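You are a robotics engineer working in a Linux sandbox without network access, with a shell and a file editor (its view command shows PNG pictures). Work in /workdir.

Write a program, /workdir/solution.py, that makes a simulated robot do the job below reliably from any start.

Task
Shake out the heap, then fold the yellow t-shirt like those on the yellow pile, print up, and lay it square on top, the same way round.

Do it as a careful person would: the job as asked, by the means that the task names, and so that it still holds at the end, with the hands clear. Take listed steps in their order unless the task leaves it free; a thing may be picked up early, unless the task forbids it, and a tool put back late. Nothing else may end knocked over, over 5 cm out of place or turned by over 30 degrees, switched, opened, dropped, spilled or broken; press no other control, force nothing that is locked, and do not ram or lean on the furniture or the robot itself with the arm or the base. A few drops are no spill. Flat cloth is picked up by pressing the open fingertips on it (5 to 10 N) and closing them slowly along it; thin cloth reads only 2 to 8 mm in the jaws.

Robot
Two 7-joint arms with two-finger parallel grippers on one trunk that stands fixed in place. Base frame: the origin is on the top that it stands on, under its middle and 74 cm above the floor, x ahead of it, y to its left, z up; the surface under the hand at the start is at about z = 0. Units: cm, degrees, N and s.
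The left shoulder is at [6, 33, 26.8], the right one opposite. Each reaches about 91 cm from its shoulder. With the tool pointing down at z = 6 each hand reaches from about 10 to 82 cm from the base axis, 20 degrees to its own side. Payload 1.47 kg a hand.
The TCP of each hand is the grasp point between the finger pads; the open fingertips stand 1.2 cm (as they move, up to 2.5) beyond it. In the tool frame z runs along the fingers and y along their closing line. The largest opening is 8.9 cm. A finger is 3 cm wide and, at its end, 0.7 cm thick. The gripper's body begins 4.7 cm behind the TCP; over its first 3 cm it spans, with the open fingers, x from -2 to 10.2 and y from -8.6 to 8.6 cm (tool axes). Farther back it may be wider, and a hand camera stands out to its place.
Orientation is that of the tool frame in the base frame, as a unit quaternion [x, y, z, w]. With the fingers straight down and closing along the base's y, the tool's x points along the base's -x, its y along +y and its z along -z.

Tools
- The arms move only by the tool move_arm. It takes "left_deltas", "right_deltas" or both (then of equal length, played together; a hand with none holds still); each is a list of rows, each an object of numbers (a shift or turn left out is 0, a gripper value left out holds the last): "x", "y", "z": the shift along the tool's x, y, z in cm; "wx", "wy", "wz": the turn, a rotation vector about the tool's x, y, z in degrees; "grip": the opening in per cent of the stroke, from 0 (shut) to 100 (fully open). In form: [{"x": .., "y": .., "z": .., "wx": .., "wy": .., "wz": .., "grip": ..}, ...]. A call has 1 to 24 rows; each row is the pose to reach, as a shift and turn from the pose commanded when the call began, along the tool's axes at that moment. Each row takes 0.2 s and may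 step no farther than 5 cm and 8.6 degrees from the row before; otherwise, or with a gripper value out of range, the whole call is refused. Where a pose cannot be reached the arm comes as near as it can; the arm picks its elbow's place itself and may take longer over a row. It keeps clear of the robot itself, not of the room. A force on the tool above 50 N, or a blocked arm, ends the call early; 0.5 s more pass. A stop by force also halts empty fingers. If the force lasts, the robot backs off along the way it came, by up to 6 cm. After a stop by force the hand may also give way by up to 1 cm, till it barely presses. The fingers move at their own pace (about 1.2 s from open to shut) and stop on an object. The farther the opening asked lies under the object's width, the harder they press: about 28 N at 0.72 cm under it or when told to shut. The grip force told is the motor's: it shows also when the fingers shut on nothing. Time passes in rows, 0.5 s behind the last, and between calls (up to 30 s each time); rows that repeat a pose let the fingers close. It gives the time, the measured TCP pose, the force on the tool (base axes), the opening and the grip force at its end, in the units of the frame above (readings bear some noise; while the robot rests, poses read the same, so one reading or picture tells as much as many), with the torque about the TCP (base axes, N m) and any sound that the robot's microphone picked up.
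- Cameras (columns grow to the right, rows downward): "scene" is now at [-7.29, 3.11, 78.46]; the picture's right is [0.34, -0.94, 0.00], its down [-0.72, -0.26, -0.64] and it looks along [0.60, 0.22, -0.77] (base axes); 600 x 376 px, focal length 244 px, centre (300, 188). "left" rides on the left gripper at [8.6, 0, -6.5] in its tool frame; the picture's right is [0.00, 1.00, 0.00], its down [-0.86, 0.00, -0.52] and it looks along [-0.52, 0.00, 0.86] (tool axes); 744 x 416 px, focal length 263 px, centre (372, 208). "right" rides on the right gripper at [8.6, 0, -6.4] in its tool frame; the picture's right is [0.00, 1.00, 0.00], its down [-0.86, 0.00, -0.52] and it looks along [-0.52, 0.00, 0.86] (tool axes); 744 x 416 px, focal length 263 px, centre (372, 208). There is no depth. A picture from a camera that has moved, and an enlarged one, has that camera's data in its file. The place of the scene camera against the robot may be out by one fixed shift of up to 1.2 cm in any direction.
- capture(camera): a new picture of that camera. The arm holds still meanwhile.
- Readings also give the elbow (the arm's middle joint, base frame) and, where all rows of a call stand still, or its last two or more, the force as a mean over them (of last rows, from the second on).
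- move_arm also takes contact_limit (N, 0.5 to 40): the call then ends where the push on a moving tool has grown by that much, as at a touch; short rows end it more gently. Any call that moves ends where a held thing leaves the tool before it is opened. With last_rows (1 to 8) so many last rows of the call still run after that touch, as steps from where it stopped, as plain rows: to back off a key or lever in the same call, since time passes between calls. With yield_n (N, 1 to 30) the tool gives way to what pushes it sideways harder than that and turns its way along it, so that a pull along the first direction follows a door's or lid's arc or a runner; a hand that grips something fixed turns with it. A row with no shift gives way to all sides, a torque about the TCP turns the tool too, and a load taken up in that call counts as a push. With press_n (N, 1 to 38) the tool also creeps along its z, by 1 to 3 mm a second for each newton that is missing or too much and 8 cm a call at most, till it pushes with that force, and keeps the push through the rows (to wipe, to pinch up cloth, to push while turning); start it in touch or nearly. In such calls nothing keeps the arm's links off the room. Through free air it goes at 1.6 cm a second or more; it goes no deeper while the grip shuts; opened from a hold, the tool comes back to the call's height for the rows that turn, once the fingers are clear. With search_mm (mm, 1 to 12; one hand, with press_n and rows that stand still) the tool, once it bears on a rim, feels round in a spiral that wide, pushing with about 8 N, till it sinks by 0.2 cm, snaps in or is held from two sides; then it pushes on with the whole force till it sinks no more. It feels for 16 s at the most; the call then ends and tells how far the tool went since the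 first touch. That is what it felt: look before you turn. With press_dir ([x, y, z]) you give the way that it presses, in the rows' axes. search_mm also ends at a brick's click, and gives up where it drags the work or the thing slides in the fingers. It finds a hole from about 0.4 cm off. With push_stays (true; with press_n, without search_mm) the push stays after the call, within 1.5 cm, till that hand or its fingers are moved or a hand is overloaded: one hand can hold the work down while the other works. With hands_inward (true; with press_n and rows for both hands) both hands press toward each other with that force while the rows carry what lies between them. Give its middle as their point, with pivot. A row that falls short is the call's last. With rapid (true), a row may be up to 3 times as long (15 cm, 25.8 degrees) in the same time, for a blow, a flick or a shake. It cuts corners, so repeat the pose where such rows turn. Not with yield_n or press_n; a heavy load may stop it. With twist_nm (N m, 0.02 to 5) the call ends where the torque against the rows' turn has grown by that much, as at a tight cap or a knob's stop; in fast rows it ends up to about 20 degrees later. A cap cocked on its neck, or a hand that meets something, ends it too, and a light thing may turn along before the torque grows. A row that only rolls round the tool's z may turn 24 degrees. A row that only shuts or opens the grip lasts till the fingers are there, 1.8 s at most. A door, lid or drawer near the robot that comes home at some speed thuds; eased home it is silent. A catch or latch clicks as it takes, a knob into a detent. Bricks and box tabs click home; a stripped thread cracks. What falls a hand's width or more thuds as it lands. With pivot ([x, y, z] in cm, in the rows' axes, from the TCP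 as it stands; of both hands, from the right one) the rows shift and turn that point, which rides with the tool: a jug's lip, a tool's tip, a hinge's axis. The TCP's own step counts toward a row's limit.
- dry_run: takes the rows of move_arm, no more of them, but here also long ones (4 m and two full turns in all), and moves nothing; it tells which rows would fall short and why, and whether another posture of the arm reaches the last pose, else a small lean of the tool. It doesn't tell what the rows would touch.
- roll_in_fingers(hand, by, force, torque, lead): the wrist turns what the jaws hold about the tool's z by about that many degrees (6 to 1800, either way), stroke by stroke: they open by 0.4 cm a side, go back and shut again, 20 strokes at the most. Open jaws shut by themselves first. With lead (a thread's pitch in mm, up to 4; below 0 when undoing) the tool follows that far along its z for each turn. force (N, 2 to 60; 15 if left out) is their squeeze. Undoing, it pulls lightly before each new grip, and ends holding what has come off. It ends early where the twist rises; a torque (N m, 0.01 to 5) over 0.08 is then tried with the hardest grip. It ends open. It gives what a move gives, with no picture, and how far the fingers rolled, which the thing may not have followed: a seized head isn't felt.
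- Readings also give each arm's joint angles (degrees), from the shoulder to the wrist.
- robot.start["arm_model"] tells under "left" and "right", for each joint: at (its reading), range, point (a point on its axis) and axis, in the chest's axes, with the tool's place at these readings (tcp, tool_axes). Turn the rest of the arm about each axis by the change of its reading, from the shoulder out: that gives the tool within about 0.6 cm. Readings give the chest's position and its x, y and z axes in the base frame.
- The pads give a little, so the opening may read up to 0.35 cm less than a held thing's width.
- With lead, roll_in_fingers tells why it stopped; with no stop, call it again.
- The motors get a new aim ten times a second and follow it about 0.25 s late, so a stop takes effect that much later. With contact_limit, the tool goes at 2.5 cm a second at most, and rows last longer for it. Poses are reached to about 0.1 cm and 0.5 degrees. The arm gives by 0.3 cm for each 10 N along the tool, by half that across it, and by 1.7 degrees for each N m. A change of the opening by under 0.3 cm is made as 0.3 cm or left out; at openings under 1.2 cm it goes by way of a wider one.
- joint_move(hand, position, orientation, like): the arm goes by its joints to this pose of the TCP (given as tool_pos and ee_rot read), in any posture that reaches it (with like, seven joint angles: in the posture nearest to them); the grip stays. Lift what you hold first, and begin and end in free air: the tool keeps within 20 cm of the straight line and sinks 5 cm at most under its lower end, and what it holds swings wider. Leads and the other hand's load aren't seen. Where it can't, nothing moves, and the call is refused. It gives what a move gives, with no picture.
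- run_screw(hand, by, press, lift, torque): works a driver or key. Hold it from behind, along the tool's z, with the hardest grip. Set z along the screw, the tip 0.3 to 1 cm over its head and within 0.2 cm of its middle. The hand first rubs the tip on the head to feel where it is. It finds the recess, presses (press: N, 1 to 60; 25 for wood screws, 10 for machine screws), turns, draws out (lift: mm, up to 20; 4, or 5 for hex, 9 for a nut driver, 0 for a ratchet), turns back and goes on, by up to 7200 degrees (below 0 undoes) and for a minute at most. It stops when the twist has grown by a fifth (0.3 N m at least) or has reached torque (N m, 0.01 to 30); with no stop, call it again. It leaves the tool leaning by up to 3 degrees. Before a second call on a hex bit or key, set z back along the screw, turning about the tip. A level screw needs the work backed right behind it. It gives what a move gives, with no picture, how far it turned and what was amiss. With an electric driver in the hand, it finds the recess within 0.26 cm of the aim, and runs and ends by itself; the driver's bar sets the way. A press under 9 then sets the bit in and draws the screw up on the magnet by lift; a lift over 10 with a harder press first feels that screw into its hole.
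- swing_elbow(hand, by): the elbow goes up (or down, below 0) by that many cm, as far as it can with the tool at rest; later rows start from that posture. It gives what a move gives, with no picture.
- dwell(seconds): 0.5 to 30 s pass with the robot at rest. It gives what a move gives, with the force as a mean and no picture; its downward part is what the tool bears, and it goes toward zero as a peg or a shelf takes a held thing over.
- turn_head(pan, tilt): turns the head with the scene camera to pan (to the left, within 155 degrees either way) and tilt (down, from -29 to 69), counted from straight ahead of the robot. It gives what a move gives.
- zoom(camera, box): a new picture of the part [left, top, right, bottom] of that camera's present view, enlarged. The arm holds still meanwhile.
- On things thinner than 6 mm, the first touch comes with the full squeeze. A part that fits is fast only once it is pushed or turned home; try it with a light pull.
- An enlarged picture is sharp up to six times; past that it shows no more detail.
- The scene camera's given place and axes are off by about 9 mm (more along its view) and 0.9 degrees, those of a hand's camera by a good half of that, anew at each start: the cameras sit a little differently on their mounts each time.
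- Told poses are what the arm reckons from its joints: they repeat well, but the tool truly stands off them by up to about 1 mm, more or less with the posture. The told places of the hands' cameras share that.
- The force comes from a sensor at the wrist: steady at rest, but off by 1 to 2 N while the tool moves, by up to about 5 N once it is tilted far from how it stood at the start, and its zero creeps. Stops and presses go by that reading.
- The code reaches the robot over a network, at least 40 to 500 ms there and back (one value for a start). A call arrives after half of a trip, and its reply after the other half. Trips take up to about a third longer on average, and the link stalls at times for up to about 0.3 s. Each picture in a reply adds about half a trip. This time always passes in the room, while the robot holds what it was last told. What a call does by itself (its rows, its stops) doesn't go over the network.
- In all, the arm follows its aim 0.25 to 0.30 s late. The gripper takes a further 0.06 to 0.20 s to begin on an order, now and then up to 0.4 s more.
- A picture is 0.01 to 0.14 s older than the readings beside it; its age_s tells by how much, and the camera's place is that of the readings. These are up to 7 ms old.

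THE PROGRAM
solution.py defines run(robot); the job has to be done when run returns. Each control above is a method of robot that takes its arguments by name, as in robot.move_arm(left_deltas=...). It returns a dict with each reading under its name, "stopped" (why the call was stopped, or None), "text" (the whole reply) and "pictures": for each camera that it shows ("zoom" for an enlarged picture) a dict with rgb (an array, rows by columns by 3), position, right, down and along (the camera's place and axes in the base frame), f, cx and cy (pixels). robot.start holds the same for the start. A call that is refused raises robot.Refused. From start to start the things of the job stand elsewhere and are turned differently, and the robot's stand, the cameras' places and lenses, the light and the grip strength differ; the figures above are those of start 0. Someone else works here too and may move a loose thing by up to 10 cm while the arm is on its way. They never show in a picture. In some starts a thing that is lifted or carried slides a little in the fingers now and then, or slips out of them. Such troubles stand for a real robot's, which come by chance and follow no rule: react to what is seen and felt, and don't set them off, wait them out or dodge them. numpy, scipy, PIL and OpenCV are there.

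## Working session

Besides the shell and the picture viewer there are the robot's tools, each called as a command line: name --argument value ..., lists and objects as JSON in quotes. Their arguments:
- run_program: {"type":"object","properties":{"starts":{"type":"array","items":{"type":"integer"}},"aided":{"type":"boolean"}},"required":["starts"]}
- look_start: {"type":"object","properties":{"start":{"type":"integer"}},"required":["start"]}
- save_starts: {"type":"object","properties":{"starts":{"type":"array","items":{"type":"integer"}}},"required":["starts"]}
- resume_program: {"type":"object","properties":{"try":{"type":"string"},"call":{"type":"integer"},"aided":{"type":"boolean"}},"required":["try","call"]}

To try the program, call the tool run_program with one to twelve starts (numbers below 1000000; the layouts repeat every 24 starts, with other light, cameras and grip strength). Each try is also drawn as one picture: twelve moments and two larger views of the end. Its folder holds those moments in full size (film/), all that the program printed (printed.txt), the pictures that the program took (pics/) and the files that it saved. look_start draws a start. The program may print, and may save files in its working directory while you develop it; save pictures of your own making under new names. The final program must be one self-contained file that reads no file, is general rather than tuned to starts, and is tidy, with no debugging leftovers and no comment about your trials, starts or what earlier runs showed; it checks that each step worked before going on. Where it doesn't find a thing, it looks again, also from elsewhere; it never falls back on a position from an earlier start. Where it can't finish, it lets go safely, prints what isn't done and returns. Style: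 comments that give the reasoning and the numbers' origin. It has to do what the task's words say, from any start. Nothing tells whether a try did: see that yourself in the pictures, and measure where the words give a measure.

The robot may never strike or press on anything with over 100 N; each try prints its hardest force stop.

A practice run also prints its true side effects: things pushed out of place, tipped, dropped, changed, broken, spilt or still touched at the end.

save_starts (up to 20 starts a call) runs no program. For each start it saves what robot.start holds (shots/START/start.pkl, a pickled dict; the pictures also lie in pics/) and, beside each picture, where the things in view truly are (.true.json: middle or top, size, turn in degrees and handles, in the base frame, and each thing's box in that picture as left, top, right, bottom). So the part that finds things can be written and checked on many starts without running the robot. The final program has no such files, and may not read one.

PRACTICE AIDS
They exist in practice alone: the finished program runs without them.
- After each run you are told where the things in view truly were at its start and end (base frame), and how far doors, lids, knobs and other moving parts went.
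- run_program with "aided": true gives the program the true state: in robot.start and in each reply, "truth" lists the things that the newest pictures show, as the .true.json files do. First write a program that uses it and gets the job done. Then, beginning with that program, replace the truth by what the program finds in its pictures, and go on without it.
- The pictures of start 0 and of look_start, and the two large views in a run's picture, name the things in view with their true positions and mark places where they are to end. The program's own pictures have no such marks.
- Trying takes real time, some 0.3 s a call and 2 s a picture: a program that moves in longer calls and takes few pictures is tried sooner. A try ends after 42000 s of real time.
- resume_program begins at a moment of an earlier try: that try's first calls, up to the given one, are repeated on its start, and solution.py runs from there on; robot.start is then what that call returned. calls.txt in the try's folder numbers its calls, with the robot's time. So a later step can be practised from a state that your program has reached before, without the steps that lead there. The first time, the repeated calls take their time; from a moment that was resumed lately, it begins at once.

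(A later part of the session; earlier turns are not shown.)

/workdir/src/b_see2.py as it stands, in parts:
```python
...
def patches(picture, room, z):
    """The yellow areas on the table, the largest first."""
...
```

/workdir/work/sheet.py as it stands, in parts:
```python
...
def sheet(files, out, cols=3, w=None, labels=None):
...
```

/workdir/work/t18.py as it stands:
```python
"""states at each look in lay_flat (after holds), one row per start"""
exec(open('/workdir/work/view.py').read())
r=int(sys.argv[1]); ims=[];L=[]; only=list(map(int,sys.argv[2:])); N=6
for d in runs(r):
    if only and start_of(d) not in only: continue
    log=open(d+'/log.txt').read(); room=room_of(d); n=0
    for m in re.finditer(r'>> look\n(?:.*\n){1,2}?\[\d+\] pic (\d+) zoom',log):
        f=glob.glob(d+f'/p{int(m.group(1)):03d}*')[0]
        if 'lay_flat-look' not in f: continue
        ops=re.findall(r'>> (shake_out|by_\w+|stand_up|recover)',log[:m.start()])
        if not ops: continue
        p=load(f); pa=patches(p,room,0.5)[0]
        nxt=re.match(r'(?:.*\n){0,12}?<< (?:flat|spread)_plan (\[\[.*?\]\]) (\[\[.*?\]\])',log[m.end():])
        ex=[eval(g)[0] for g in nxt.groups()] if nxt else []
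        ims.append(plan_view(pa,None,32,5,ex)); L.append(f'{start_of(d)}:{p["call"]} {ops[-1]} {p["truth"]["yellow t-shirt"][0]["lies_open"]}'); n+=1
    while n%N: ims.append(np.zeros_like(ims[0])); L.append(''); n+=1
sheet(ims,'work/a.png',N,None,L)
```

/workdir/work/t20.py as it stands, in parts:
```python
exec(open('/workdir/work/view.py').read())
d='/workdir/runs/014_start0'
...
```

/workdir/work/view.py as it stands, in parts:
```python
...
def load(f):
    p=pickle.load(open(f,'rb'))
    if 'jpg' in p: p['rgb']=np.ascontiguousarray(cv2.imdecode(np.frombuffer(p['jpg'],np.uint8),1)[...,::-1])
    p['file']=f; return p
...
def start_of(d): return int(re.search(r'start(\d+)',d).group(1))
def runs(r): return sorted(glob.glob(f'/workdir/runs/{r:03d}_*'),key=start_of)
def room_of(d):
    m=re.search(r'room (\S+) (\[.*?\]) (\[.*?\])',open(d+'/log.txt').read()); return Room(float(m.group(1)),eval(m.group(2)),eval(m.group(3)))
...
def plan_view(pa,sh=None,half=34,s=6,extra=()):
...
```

View /workdir/work/a.png

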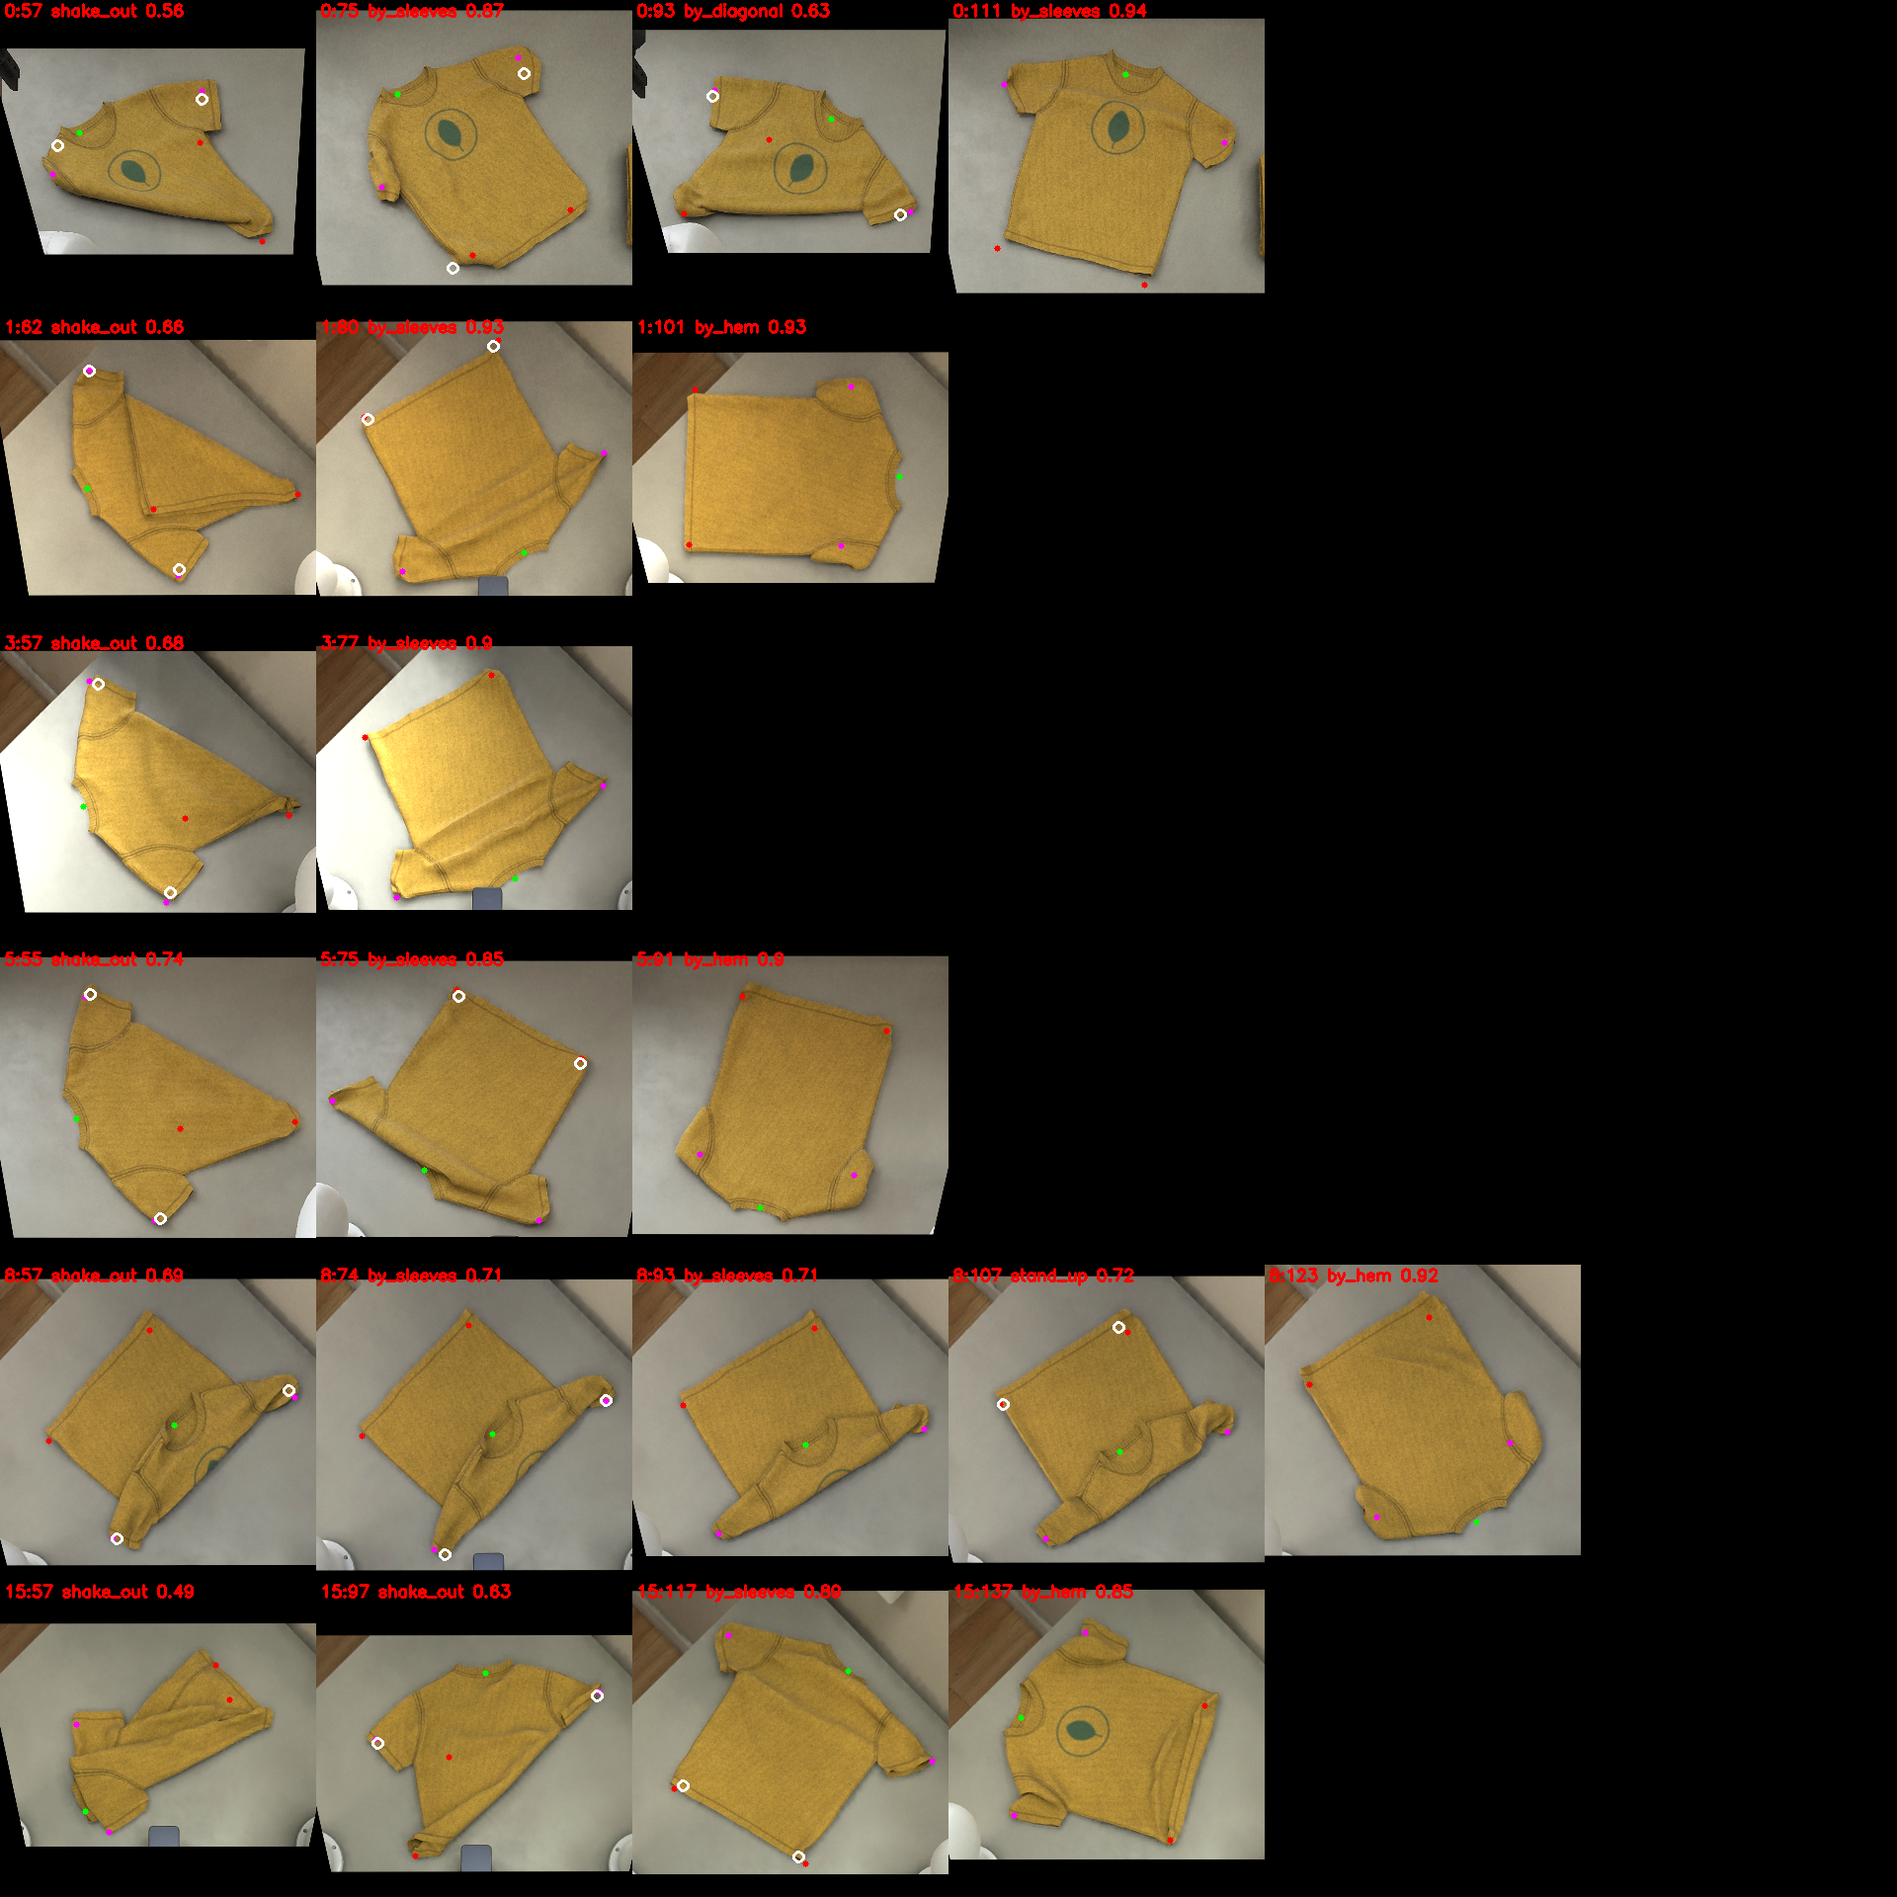

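```bash
cd /workdir; python3 work/t18.py 14 4 12 13 17 18 22; for s in 15 1 5; do awk '/>> by_hem/{c++} c>=1' runs/014_start$s/log.txt | grep -v ' pic ' | sed -E 's/ el [0-9]+ c [-0-9.]+ j \[[^]]*\]//g; s/ r=[0-9]+//' | awk '/>> spread$/{d=1} d' | head -9 | cut -c1-220; done
```

```text
>> spread
[125 t=240.7] move {'rapid': True} L 7 [21.1, 10.2, 56.5, -150.3, -8.8, -5.2] w 0.4 F [0.9, -0.4, -0.1] R 7 [46.4, 3.5, 56.3, -60.3, 13.4, 25.3] w 0.4 F [-0.5, -0.6, -0.3] 
[126 t=241.8] move  L 1 [20.0, 10.5, 56.8, -150.1, -8.6, -4.3] w 0.4 F [3.2, -0.4, 0.1] R 1 [47.0, 3.3, 56.8, -60.0, 13.3, 25.4] w 0.4 F [-2.9, -0.2, -0.6] 
[127 t=243.6] move {'rapid': True} L 4 [20.5, 10.3, 56.8, -150.6, -9.0, -5.2] w 0.4 F [1.7, -0.2, -0.1] R 4 [46.7, 3.3, 57.0, -60.6, 14.2, 25.7] w 0.4 F [-1.5, 0.0, -0.2] 
[128 t=245.3] move {'rapid': True} L 4 [26.6, 35.2, 46.8, -150.4, -9.0, -5.2] w 0.4 F [1.7, -0.1, 0.2] R 4 [52.7, 28.1, 46.9, -59.8, 22.4, 44.1] w 0.4 F [-1.9, -1.5, 1.4] 
[131 t=250.2] move  L 15 [15.5, -7.3, 3.2, -150.2, -8.6, -4.3] w 0.4 F [0.7, -0.1, 1.6] R 15 [41.1, -14.4, 3.2, -60.6, -4.9, 8.6] w 0.4 F [-0.3, 0.0, 1.6] 
[132 t=252.4] move  L 7 [15.4, -7.3, 12.1, -150.3, -8.5, -4.7] w 4.0 F [0.2, -0.1, 0.1] R 7 [41.1, -14.4, 12.2, -60.6, -4.8, 8.5] w 4.0 F [0.7, 0.1, 0.0] 
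[133 t=256.1] join {'like': [0, -50, 0, 141, 0, 89, 0]} L 0 [29.0, 33.0, 32.0, 0.1, -0.1, 0.1] w 4.0 F [0.3, -0.3, 0.4] 
[134 t=257.9] join {'like': [15, -39, 0, 169, 6, 52, 37]} R 0 [28.7, -25.3, 12.2, -25.3, -2.3, 4.5] w 4.0 F [0.5, -0.4, 0.0] 
>> spread
[89 t=170.8] move {'rapid': True} L 8 [19.4, 3.4, 56.5, 29.7, -9.0, -4.9] w 0.2 F [-0.1, -0.3, -0.5] R 8 [45.9, 3.4, 56.2, 164.2, 28.0, 14.2] w 0.2 F [0.4, 0.2, -0.1] 
[90 t=172.7] move  L 1 [18.5, 3.3, 56.8, 29.6, -8.6, -4.9] w 0.2 F [0.0, -0.3, -0.3] R 1 [46.4, 3.4, 57.0, 164.2, 28.0, 14.2] w 0.2 F [0.5, -0.1, -0.3] 
[91 t=173.8] move  L 1 [17.8, 3.4, 56.9, 28.9, -8.7, -4.7] w 0.2 F [0.6, -0.3, -0.3] R 1 [47.2, 3.4, 56.8, 164.2, 28.3, 14.0] w 0.2 F [-0.4, 0.2, -0.1] 
[92 t=174.9] move  L 1 [17.0, 3.4, 56.8, 29.4, -8.6, -4.9] w 0.2 F [1.5, -0.1, -0.5] R 1 [47.9, 3.4, 56.8, 164.2, 28.2, 14.0] w 0.2 F [-1.4, -0.1, -0.3] 
[93 t=176.7] move {'rapid': True} L 4 [17.2, 3.4, 56.8, 29.4, -8.9, -5.1] w 0.2 F [1.3, -0.3, -0.4] R 4 [47.9, 3.4, 56.8, 164.5, 27.9, 14.5] w 0.2 F [-1.1, 0.0, -0.2] 
[94 t=178.5] move {'rapid': True} L 4 [17.0, -18.3, 46.8, 29.3, -6.5, -14.8] w 0.2 F [0.4, -0.4, -0.8] R 4 [47.9, -18.2, 46.8, 164.2, 9.8, -2.8] w 0.2 F [-0.7, 0.2, 0.0] 
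[97 t=183.1] move  L 14 [17.2, 26.2, 3.6, 29.5, -20.9, 3.3] w 0.2 F [1.0, -0.3, 0.9] R 14 [47.7, 26.0, 3.2, 164.4, 9.4, -2.7] w 0.2 F [-0.4, 0.3, 0.8] 
[98 t=186.2] move  L 7 [17.3, 26.1, 12.5, 29.3, -21.0, 3.8] w 4.0 F [0.0, 0.1, 0.5] R 7 [47.8, 26.0, 12.2, 164.4, 9.4, -2.7] w 4.0 F [0.3, 0.2, 0.1] 
>> spread
[82 t=145.8] move {'rapid': True} L 7 [43.6, 8.8, 56.4, 120.8, 12.7, -7.5] w 0.3 F [-0.3, -0.2, 0.1] R 7 [36.9, -16.8, 56.5, 30.3, -0.5, 0.1] w 0.4 F [-0.2, 0.1, -0.1] 
[83 t=146.6] move  L 1 [43.8, 9.6, 56.8, 120.3, 12.5, -8.1] w 0.3 F [-0.3, -1.0, -0.4] R 1 [36.6, -17.4, 56.8, 30.9, -0.0, -0.4] w 0.4 F [-0.1, 1.1, -0.3] 
[84 t=148.9] move {'rapid': True} L 4 [21.0, 15.6, 46.7, 120.4, -0.1, -0.2] w 0.3 F [0.0, -0.7, -0.2] R 4 [13.9, -11.2, 46.9, 30.1, 0.2, 0.4] w 0.4 F [0.1, 0.7, -0.4] 
[87 t=153.6] move  L 14 [63.6, 4.3, 3.6, 120.4, -0.0, -0.3] w 0.3 F [-0.5, -1.1, 0.0] R 14 [56.3, -22.9, 3.4, 30.5, -0.1, -0.0] w 0.4 F [0.1, 1.3, -0.1] 
[88 t=156.5] move  L 7 [63.6, 4.2, 12.4, 120.3, -0.2, -0.3] w 4.0 F [-0.1, 0.0, 0.0] R 7 [56.2, -22.8, 12.2, 30.6, 0.0, 0.0] w 4.0 F [-0.3, -0.1, 0.1] 
[89 t=159.7] move {'rapid': True} L 8 [28.8, 32.8, 32.0, 0.3, 0.2, 0.2] w 4.0 F [0.2, -0.2, -0.3] R 8 [29.1, -32.9, 32.2, -0.2, -0.1, -0.3] w 4.0 F [-0.3, -0.2, -0.1] 
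>> look
   BODY [62.9, -10.7] 165.9 strays [1.7, 5.9] print 0 ready True
```

View /workdir/work/a.png

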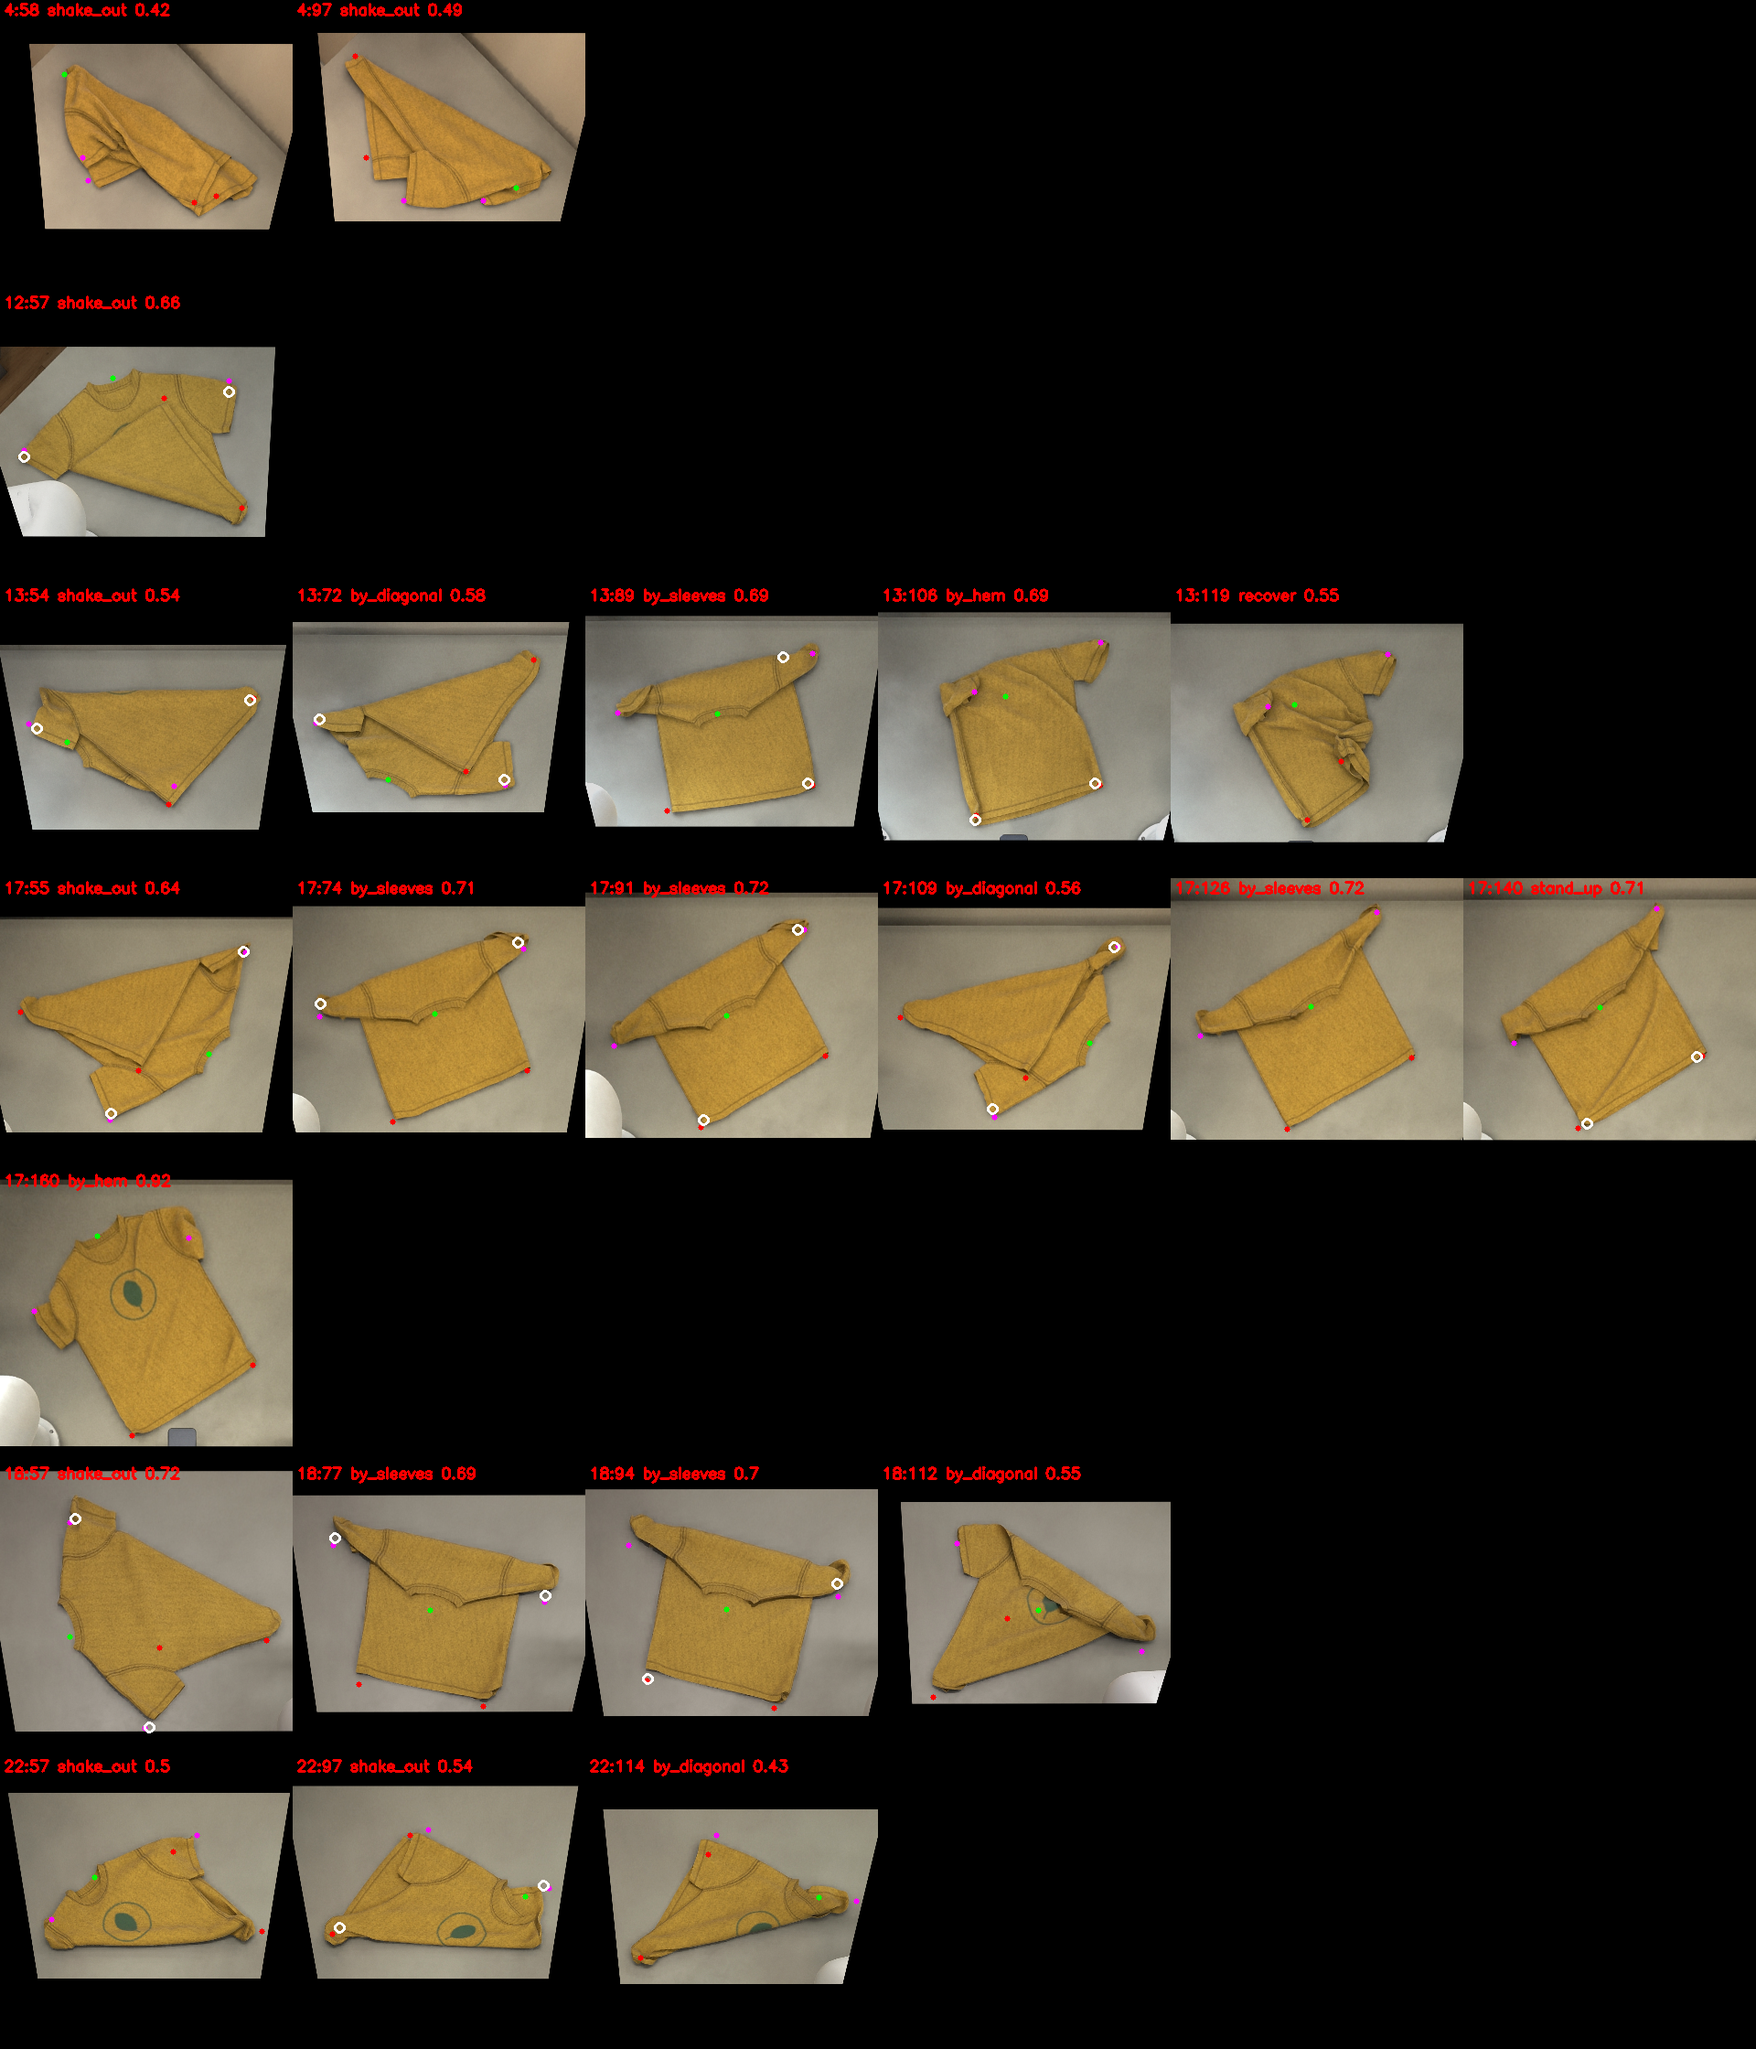

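```bash
cd /workdir; grep -H SIDES runs/014_start{0,1,5}/log.txt | sed 's/runs.014_//; s/.log.txt//'; for s in 12 17 8; do echo == $s; grep -n -B4 -A2 -m2 -E 'REFUSED|STOPPED' runs/014_start$s/log.txt | grep -v ' pic ' | sed -E 's/ r=[0-9]+//; s/ w [0-9.]+ F \[[^]]*\]//g' | cut -c1-330; done; tail -3 runs/014_start8/calls.txt | cut -c1-300; tail -2 runs/014_start12/calls.txt | cut -c1-300
```

```text
start0:   SIDES [22.6, 7.5] -17.0 [-15.2, -15.5, -15.3, -22.5, -14.1] [9.5, 8.8, 8.2, 8.8, 9.2]
start0:   SIDES [22.3, 6.5] -14.4 [-9.3, -9.0, -8.7, -8.5, -8.9] [8.7, 8.7, 8.7, 8.7, 8.7]
start1:   SIDES [30.4, 27.8] 268.7 [-15.5, -15.4, -15.4, -20.4, -16.7] [8.4, 8.2, 8.3, 8.8, 9.1]
start1:   SIDES [31.0, 28.0] 269.8 [-9.0, -8.8, -8.8, -9.1, -9.4] [8.9, 8.6, 8.4, 8.8, 9.5]
start5:   SIDES [62.7, -10.0] 164.0 [-15.8, -16.6, -16.5, -19.4, -17.3] [8.3, 8.7, 8.8, 9.1, 8.6]
start5:   SIDES [62.8, -9.9] 164.3 [-8.4, -8.6, -8.8, -9.0, -9.2] [8.3, 8.6, 8.5, 9.3, 9.4]
== 12
105-[71 t=122.3] move  L 12 [59.6, 22.9, 3.3, 78.1, 2.3, 9.5] el 0 c 7.8 j [16, 30, -3, 110, -13, 40, 102] R 12 [12.5, 22.8, 3.4, -46.0, -6.8, 6.9] el 9 c -0.4 j [46, 37, 37, 112, -24, 34, 142] 
106-[72 t=124.9] move  L 7 [59.6, 22.9, 12.3, 78.2, 2.1, 9.6] el 3 c 7.5 j [36, 23, -24, 108, -1, 51, 92] R 7 [12.6, 22.8, 12.3, -46.0, -6.8, 6.9] el 7 c -0.4 j [41, 27, 44, 110, -15, 45, 137] 
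107-   need 0.2
108:REFUSED joint_move Trouble('joint_move was refused: it found no way there; nothing moved')
109-<< TROUBLE spread joint_move was refused: it found no way there; nothing moved
110-<< TROUBLE by_sleeves joint_move was refused: it found no way there; nothing moved
== 17
287-   need 1.3
288->> take
289-   need 1.3
290-[193 t=318.3] join {'like': [78, -25, 0, 161, 0, 45, 31]} L 0 [12.2, 4.2, 12.0, -47.2, 0.2, 0.2] el 0 c 2.4 j [77, -25, 2, 160, 1, 45, 30] 
291:REFUSED joint_move Trouble('joint_move was refused: it found no way there; nothing moved')
292-<< TROUBLE take joint_move was refused: it found no way there; nothing moved
293-<< TROUBLE fold_once joint_move was refused: it found no way there; nothing moved
== 8
280-   need 0.5
281-[191 t=301.1] join {'like': [95, -56, 0, 153, -2, 97, -5]} R 0 [5.7, -18.0, 25.2, 100.1, 3.5, -13.7] el 1 c 2.8 j [93, -56, 2, 153, -1, 97, -7] 
282:[192 t=302.6] join {'like': [147, -50, 0, 151, -5, 99, 69]} R 0 [3.2, -18.3, 25.2, 95.2, 6.4, -11.6] el 1 c 1.1 j [102, -58, 2, 154, -2, 96, 8] STOPPED stopped (right hand): the arm was blocked; the commanded pose is now the measured one
283-<< TROUBLE stack the right arm fell short: stopped (right hand): the arm was blocked; the commanded pose is now the measured one
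284-Traceback (most recent call last):
191 301.1 s joint_move
192 302.6 s joint_move
193 302.8 s capture
73 127.2 s move_arm
74 127.4 s capture
```

```bash
cd /workdir; cat > work/t21.py <<'E'
"""trail states with the chosen tip; args run starts"""
exec(open('/workdir/work/view.py').read())
r=int(sys.argv[1]); ims=[];L=[]; only=list(map(int,sys.argv[2:]))
for d in runs(r):
    if only and start_of(d) not in only: continue
    log=open(d+'/log.txt').read(); room=room_of(d)
    for f in sorted(glob.glob(d+'/p*shake_out-look_zoom.pkl')):
        p=load(f); pa=patches(p,room,0.5)[0]
        m=re.search(r'\[%d\] pic.*\n(?:.*\n)*?   realign (\[.*?\]) '%p['call'],log)
        ims.append(plan_view(pa,None,30,5,[eval(m.group(1))] if m else [])); L.append(f'{start_of(d)}:{p["call"]}')
sheet(ims,'work/a.png',6,None,L)
E
python3 work/t21.py 14; python3 - <<'E'
import glob,pickle,numpy as np
for d in sorted(glob.glob('/workdir/runs/01[014]_*')):
    P={}
    for f in sorted(glob.glob(d+'/p*.pkl')):
        t=pickle.load(open(f,'rb')).get('truth',{})
        for n in ('folded yellow t-shirt','pink cloth'):
            if n in t and (n=='pink cloth' or len(t[n])==2): P.setdefault(n,[]).append(max(t[n],key=lambda x:x['centre'][2])['centre'][:2])
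    m={n:np.ptp(np.array(v),axis=0).max().round(1) for n,v in P.items()}
    if max(m.values(),default=0)>0.5: print(d,m)
E
```

```text
/workdir/runs/010_start18 {'folded yellow t-shirt': np.float64(0.6), 'pink cloth': np.float64(0.0)}
```

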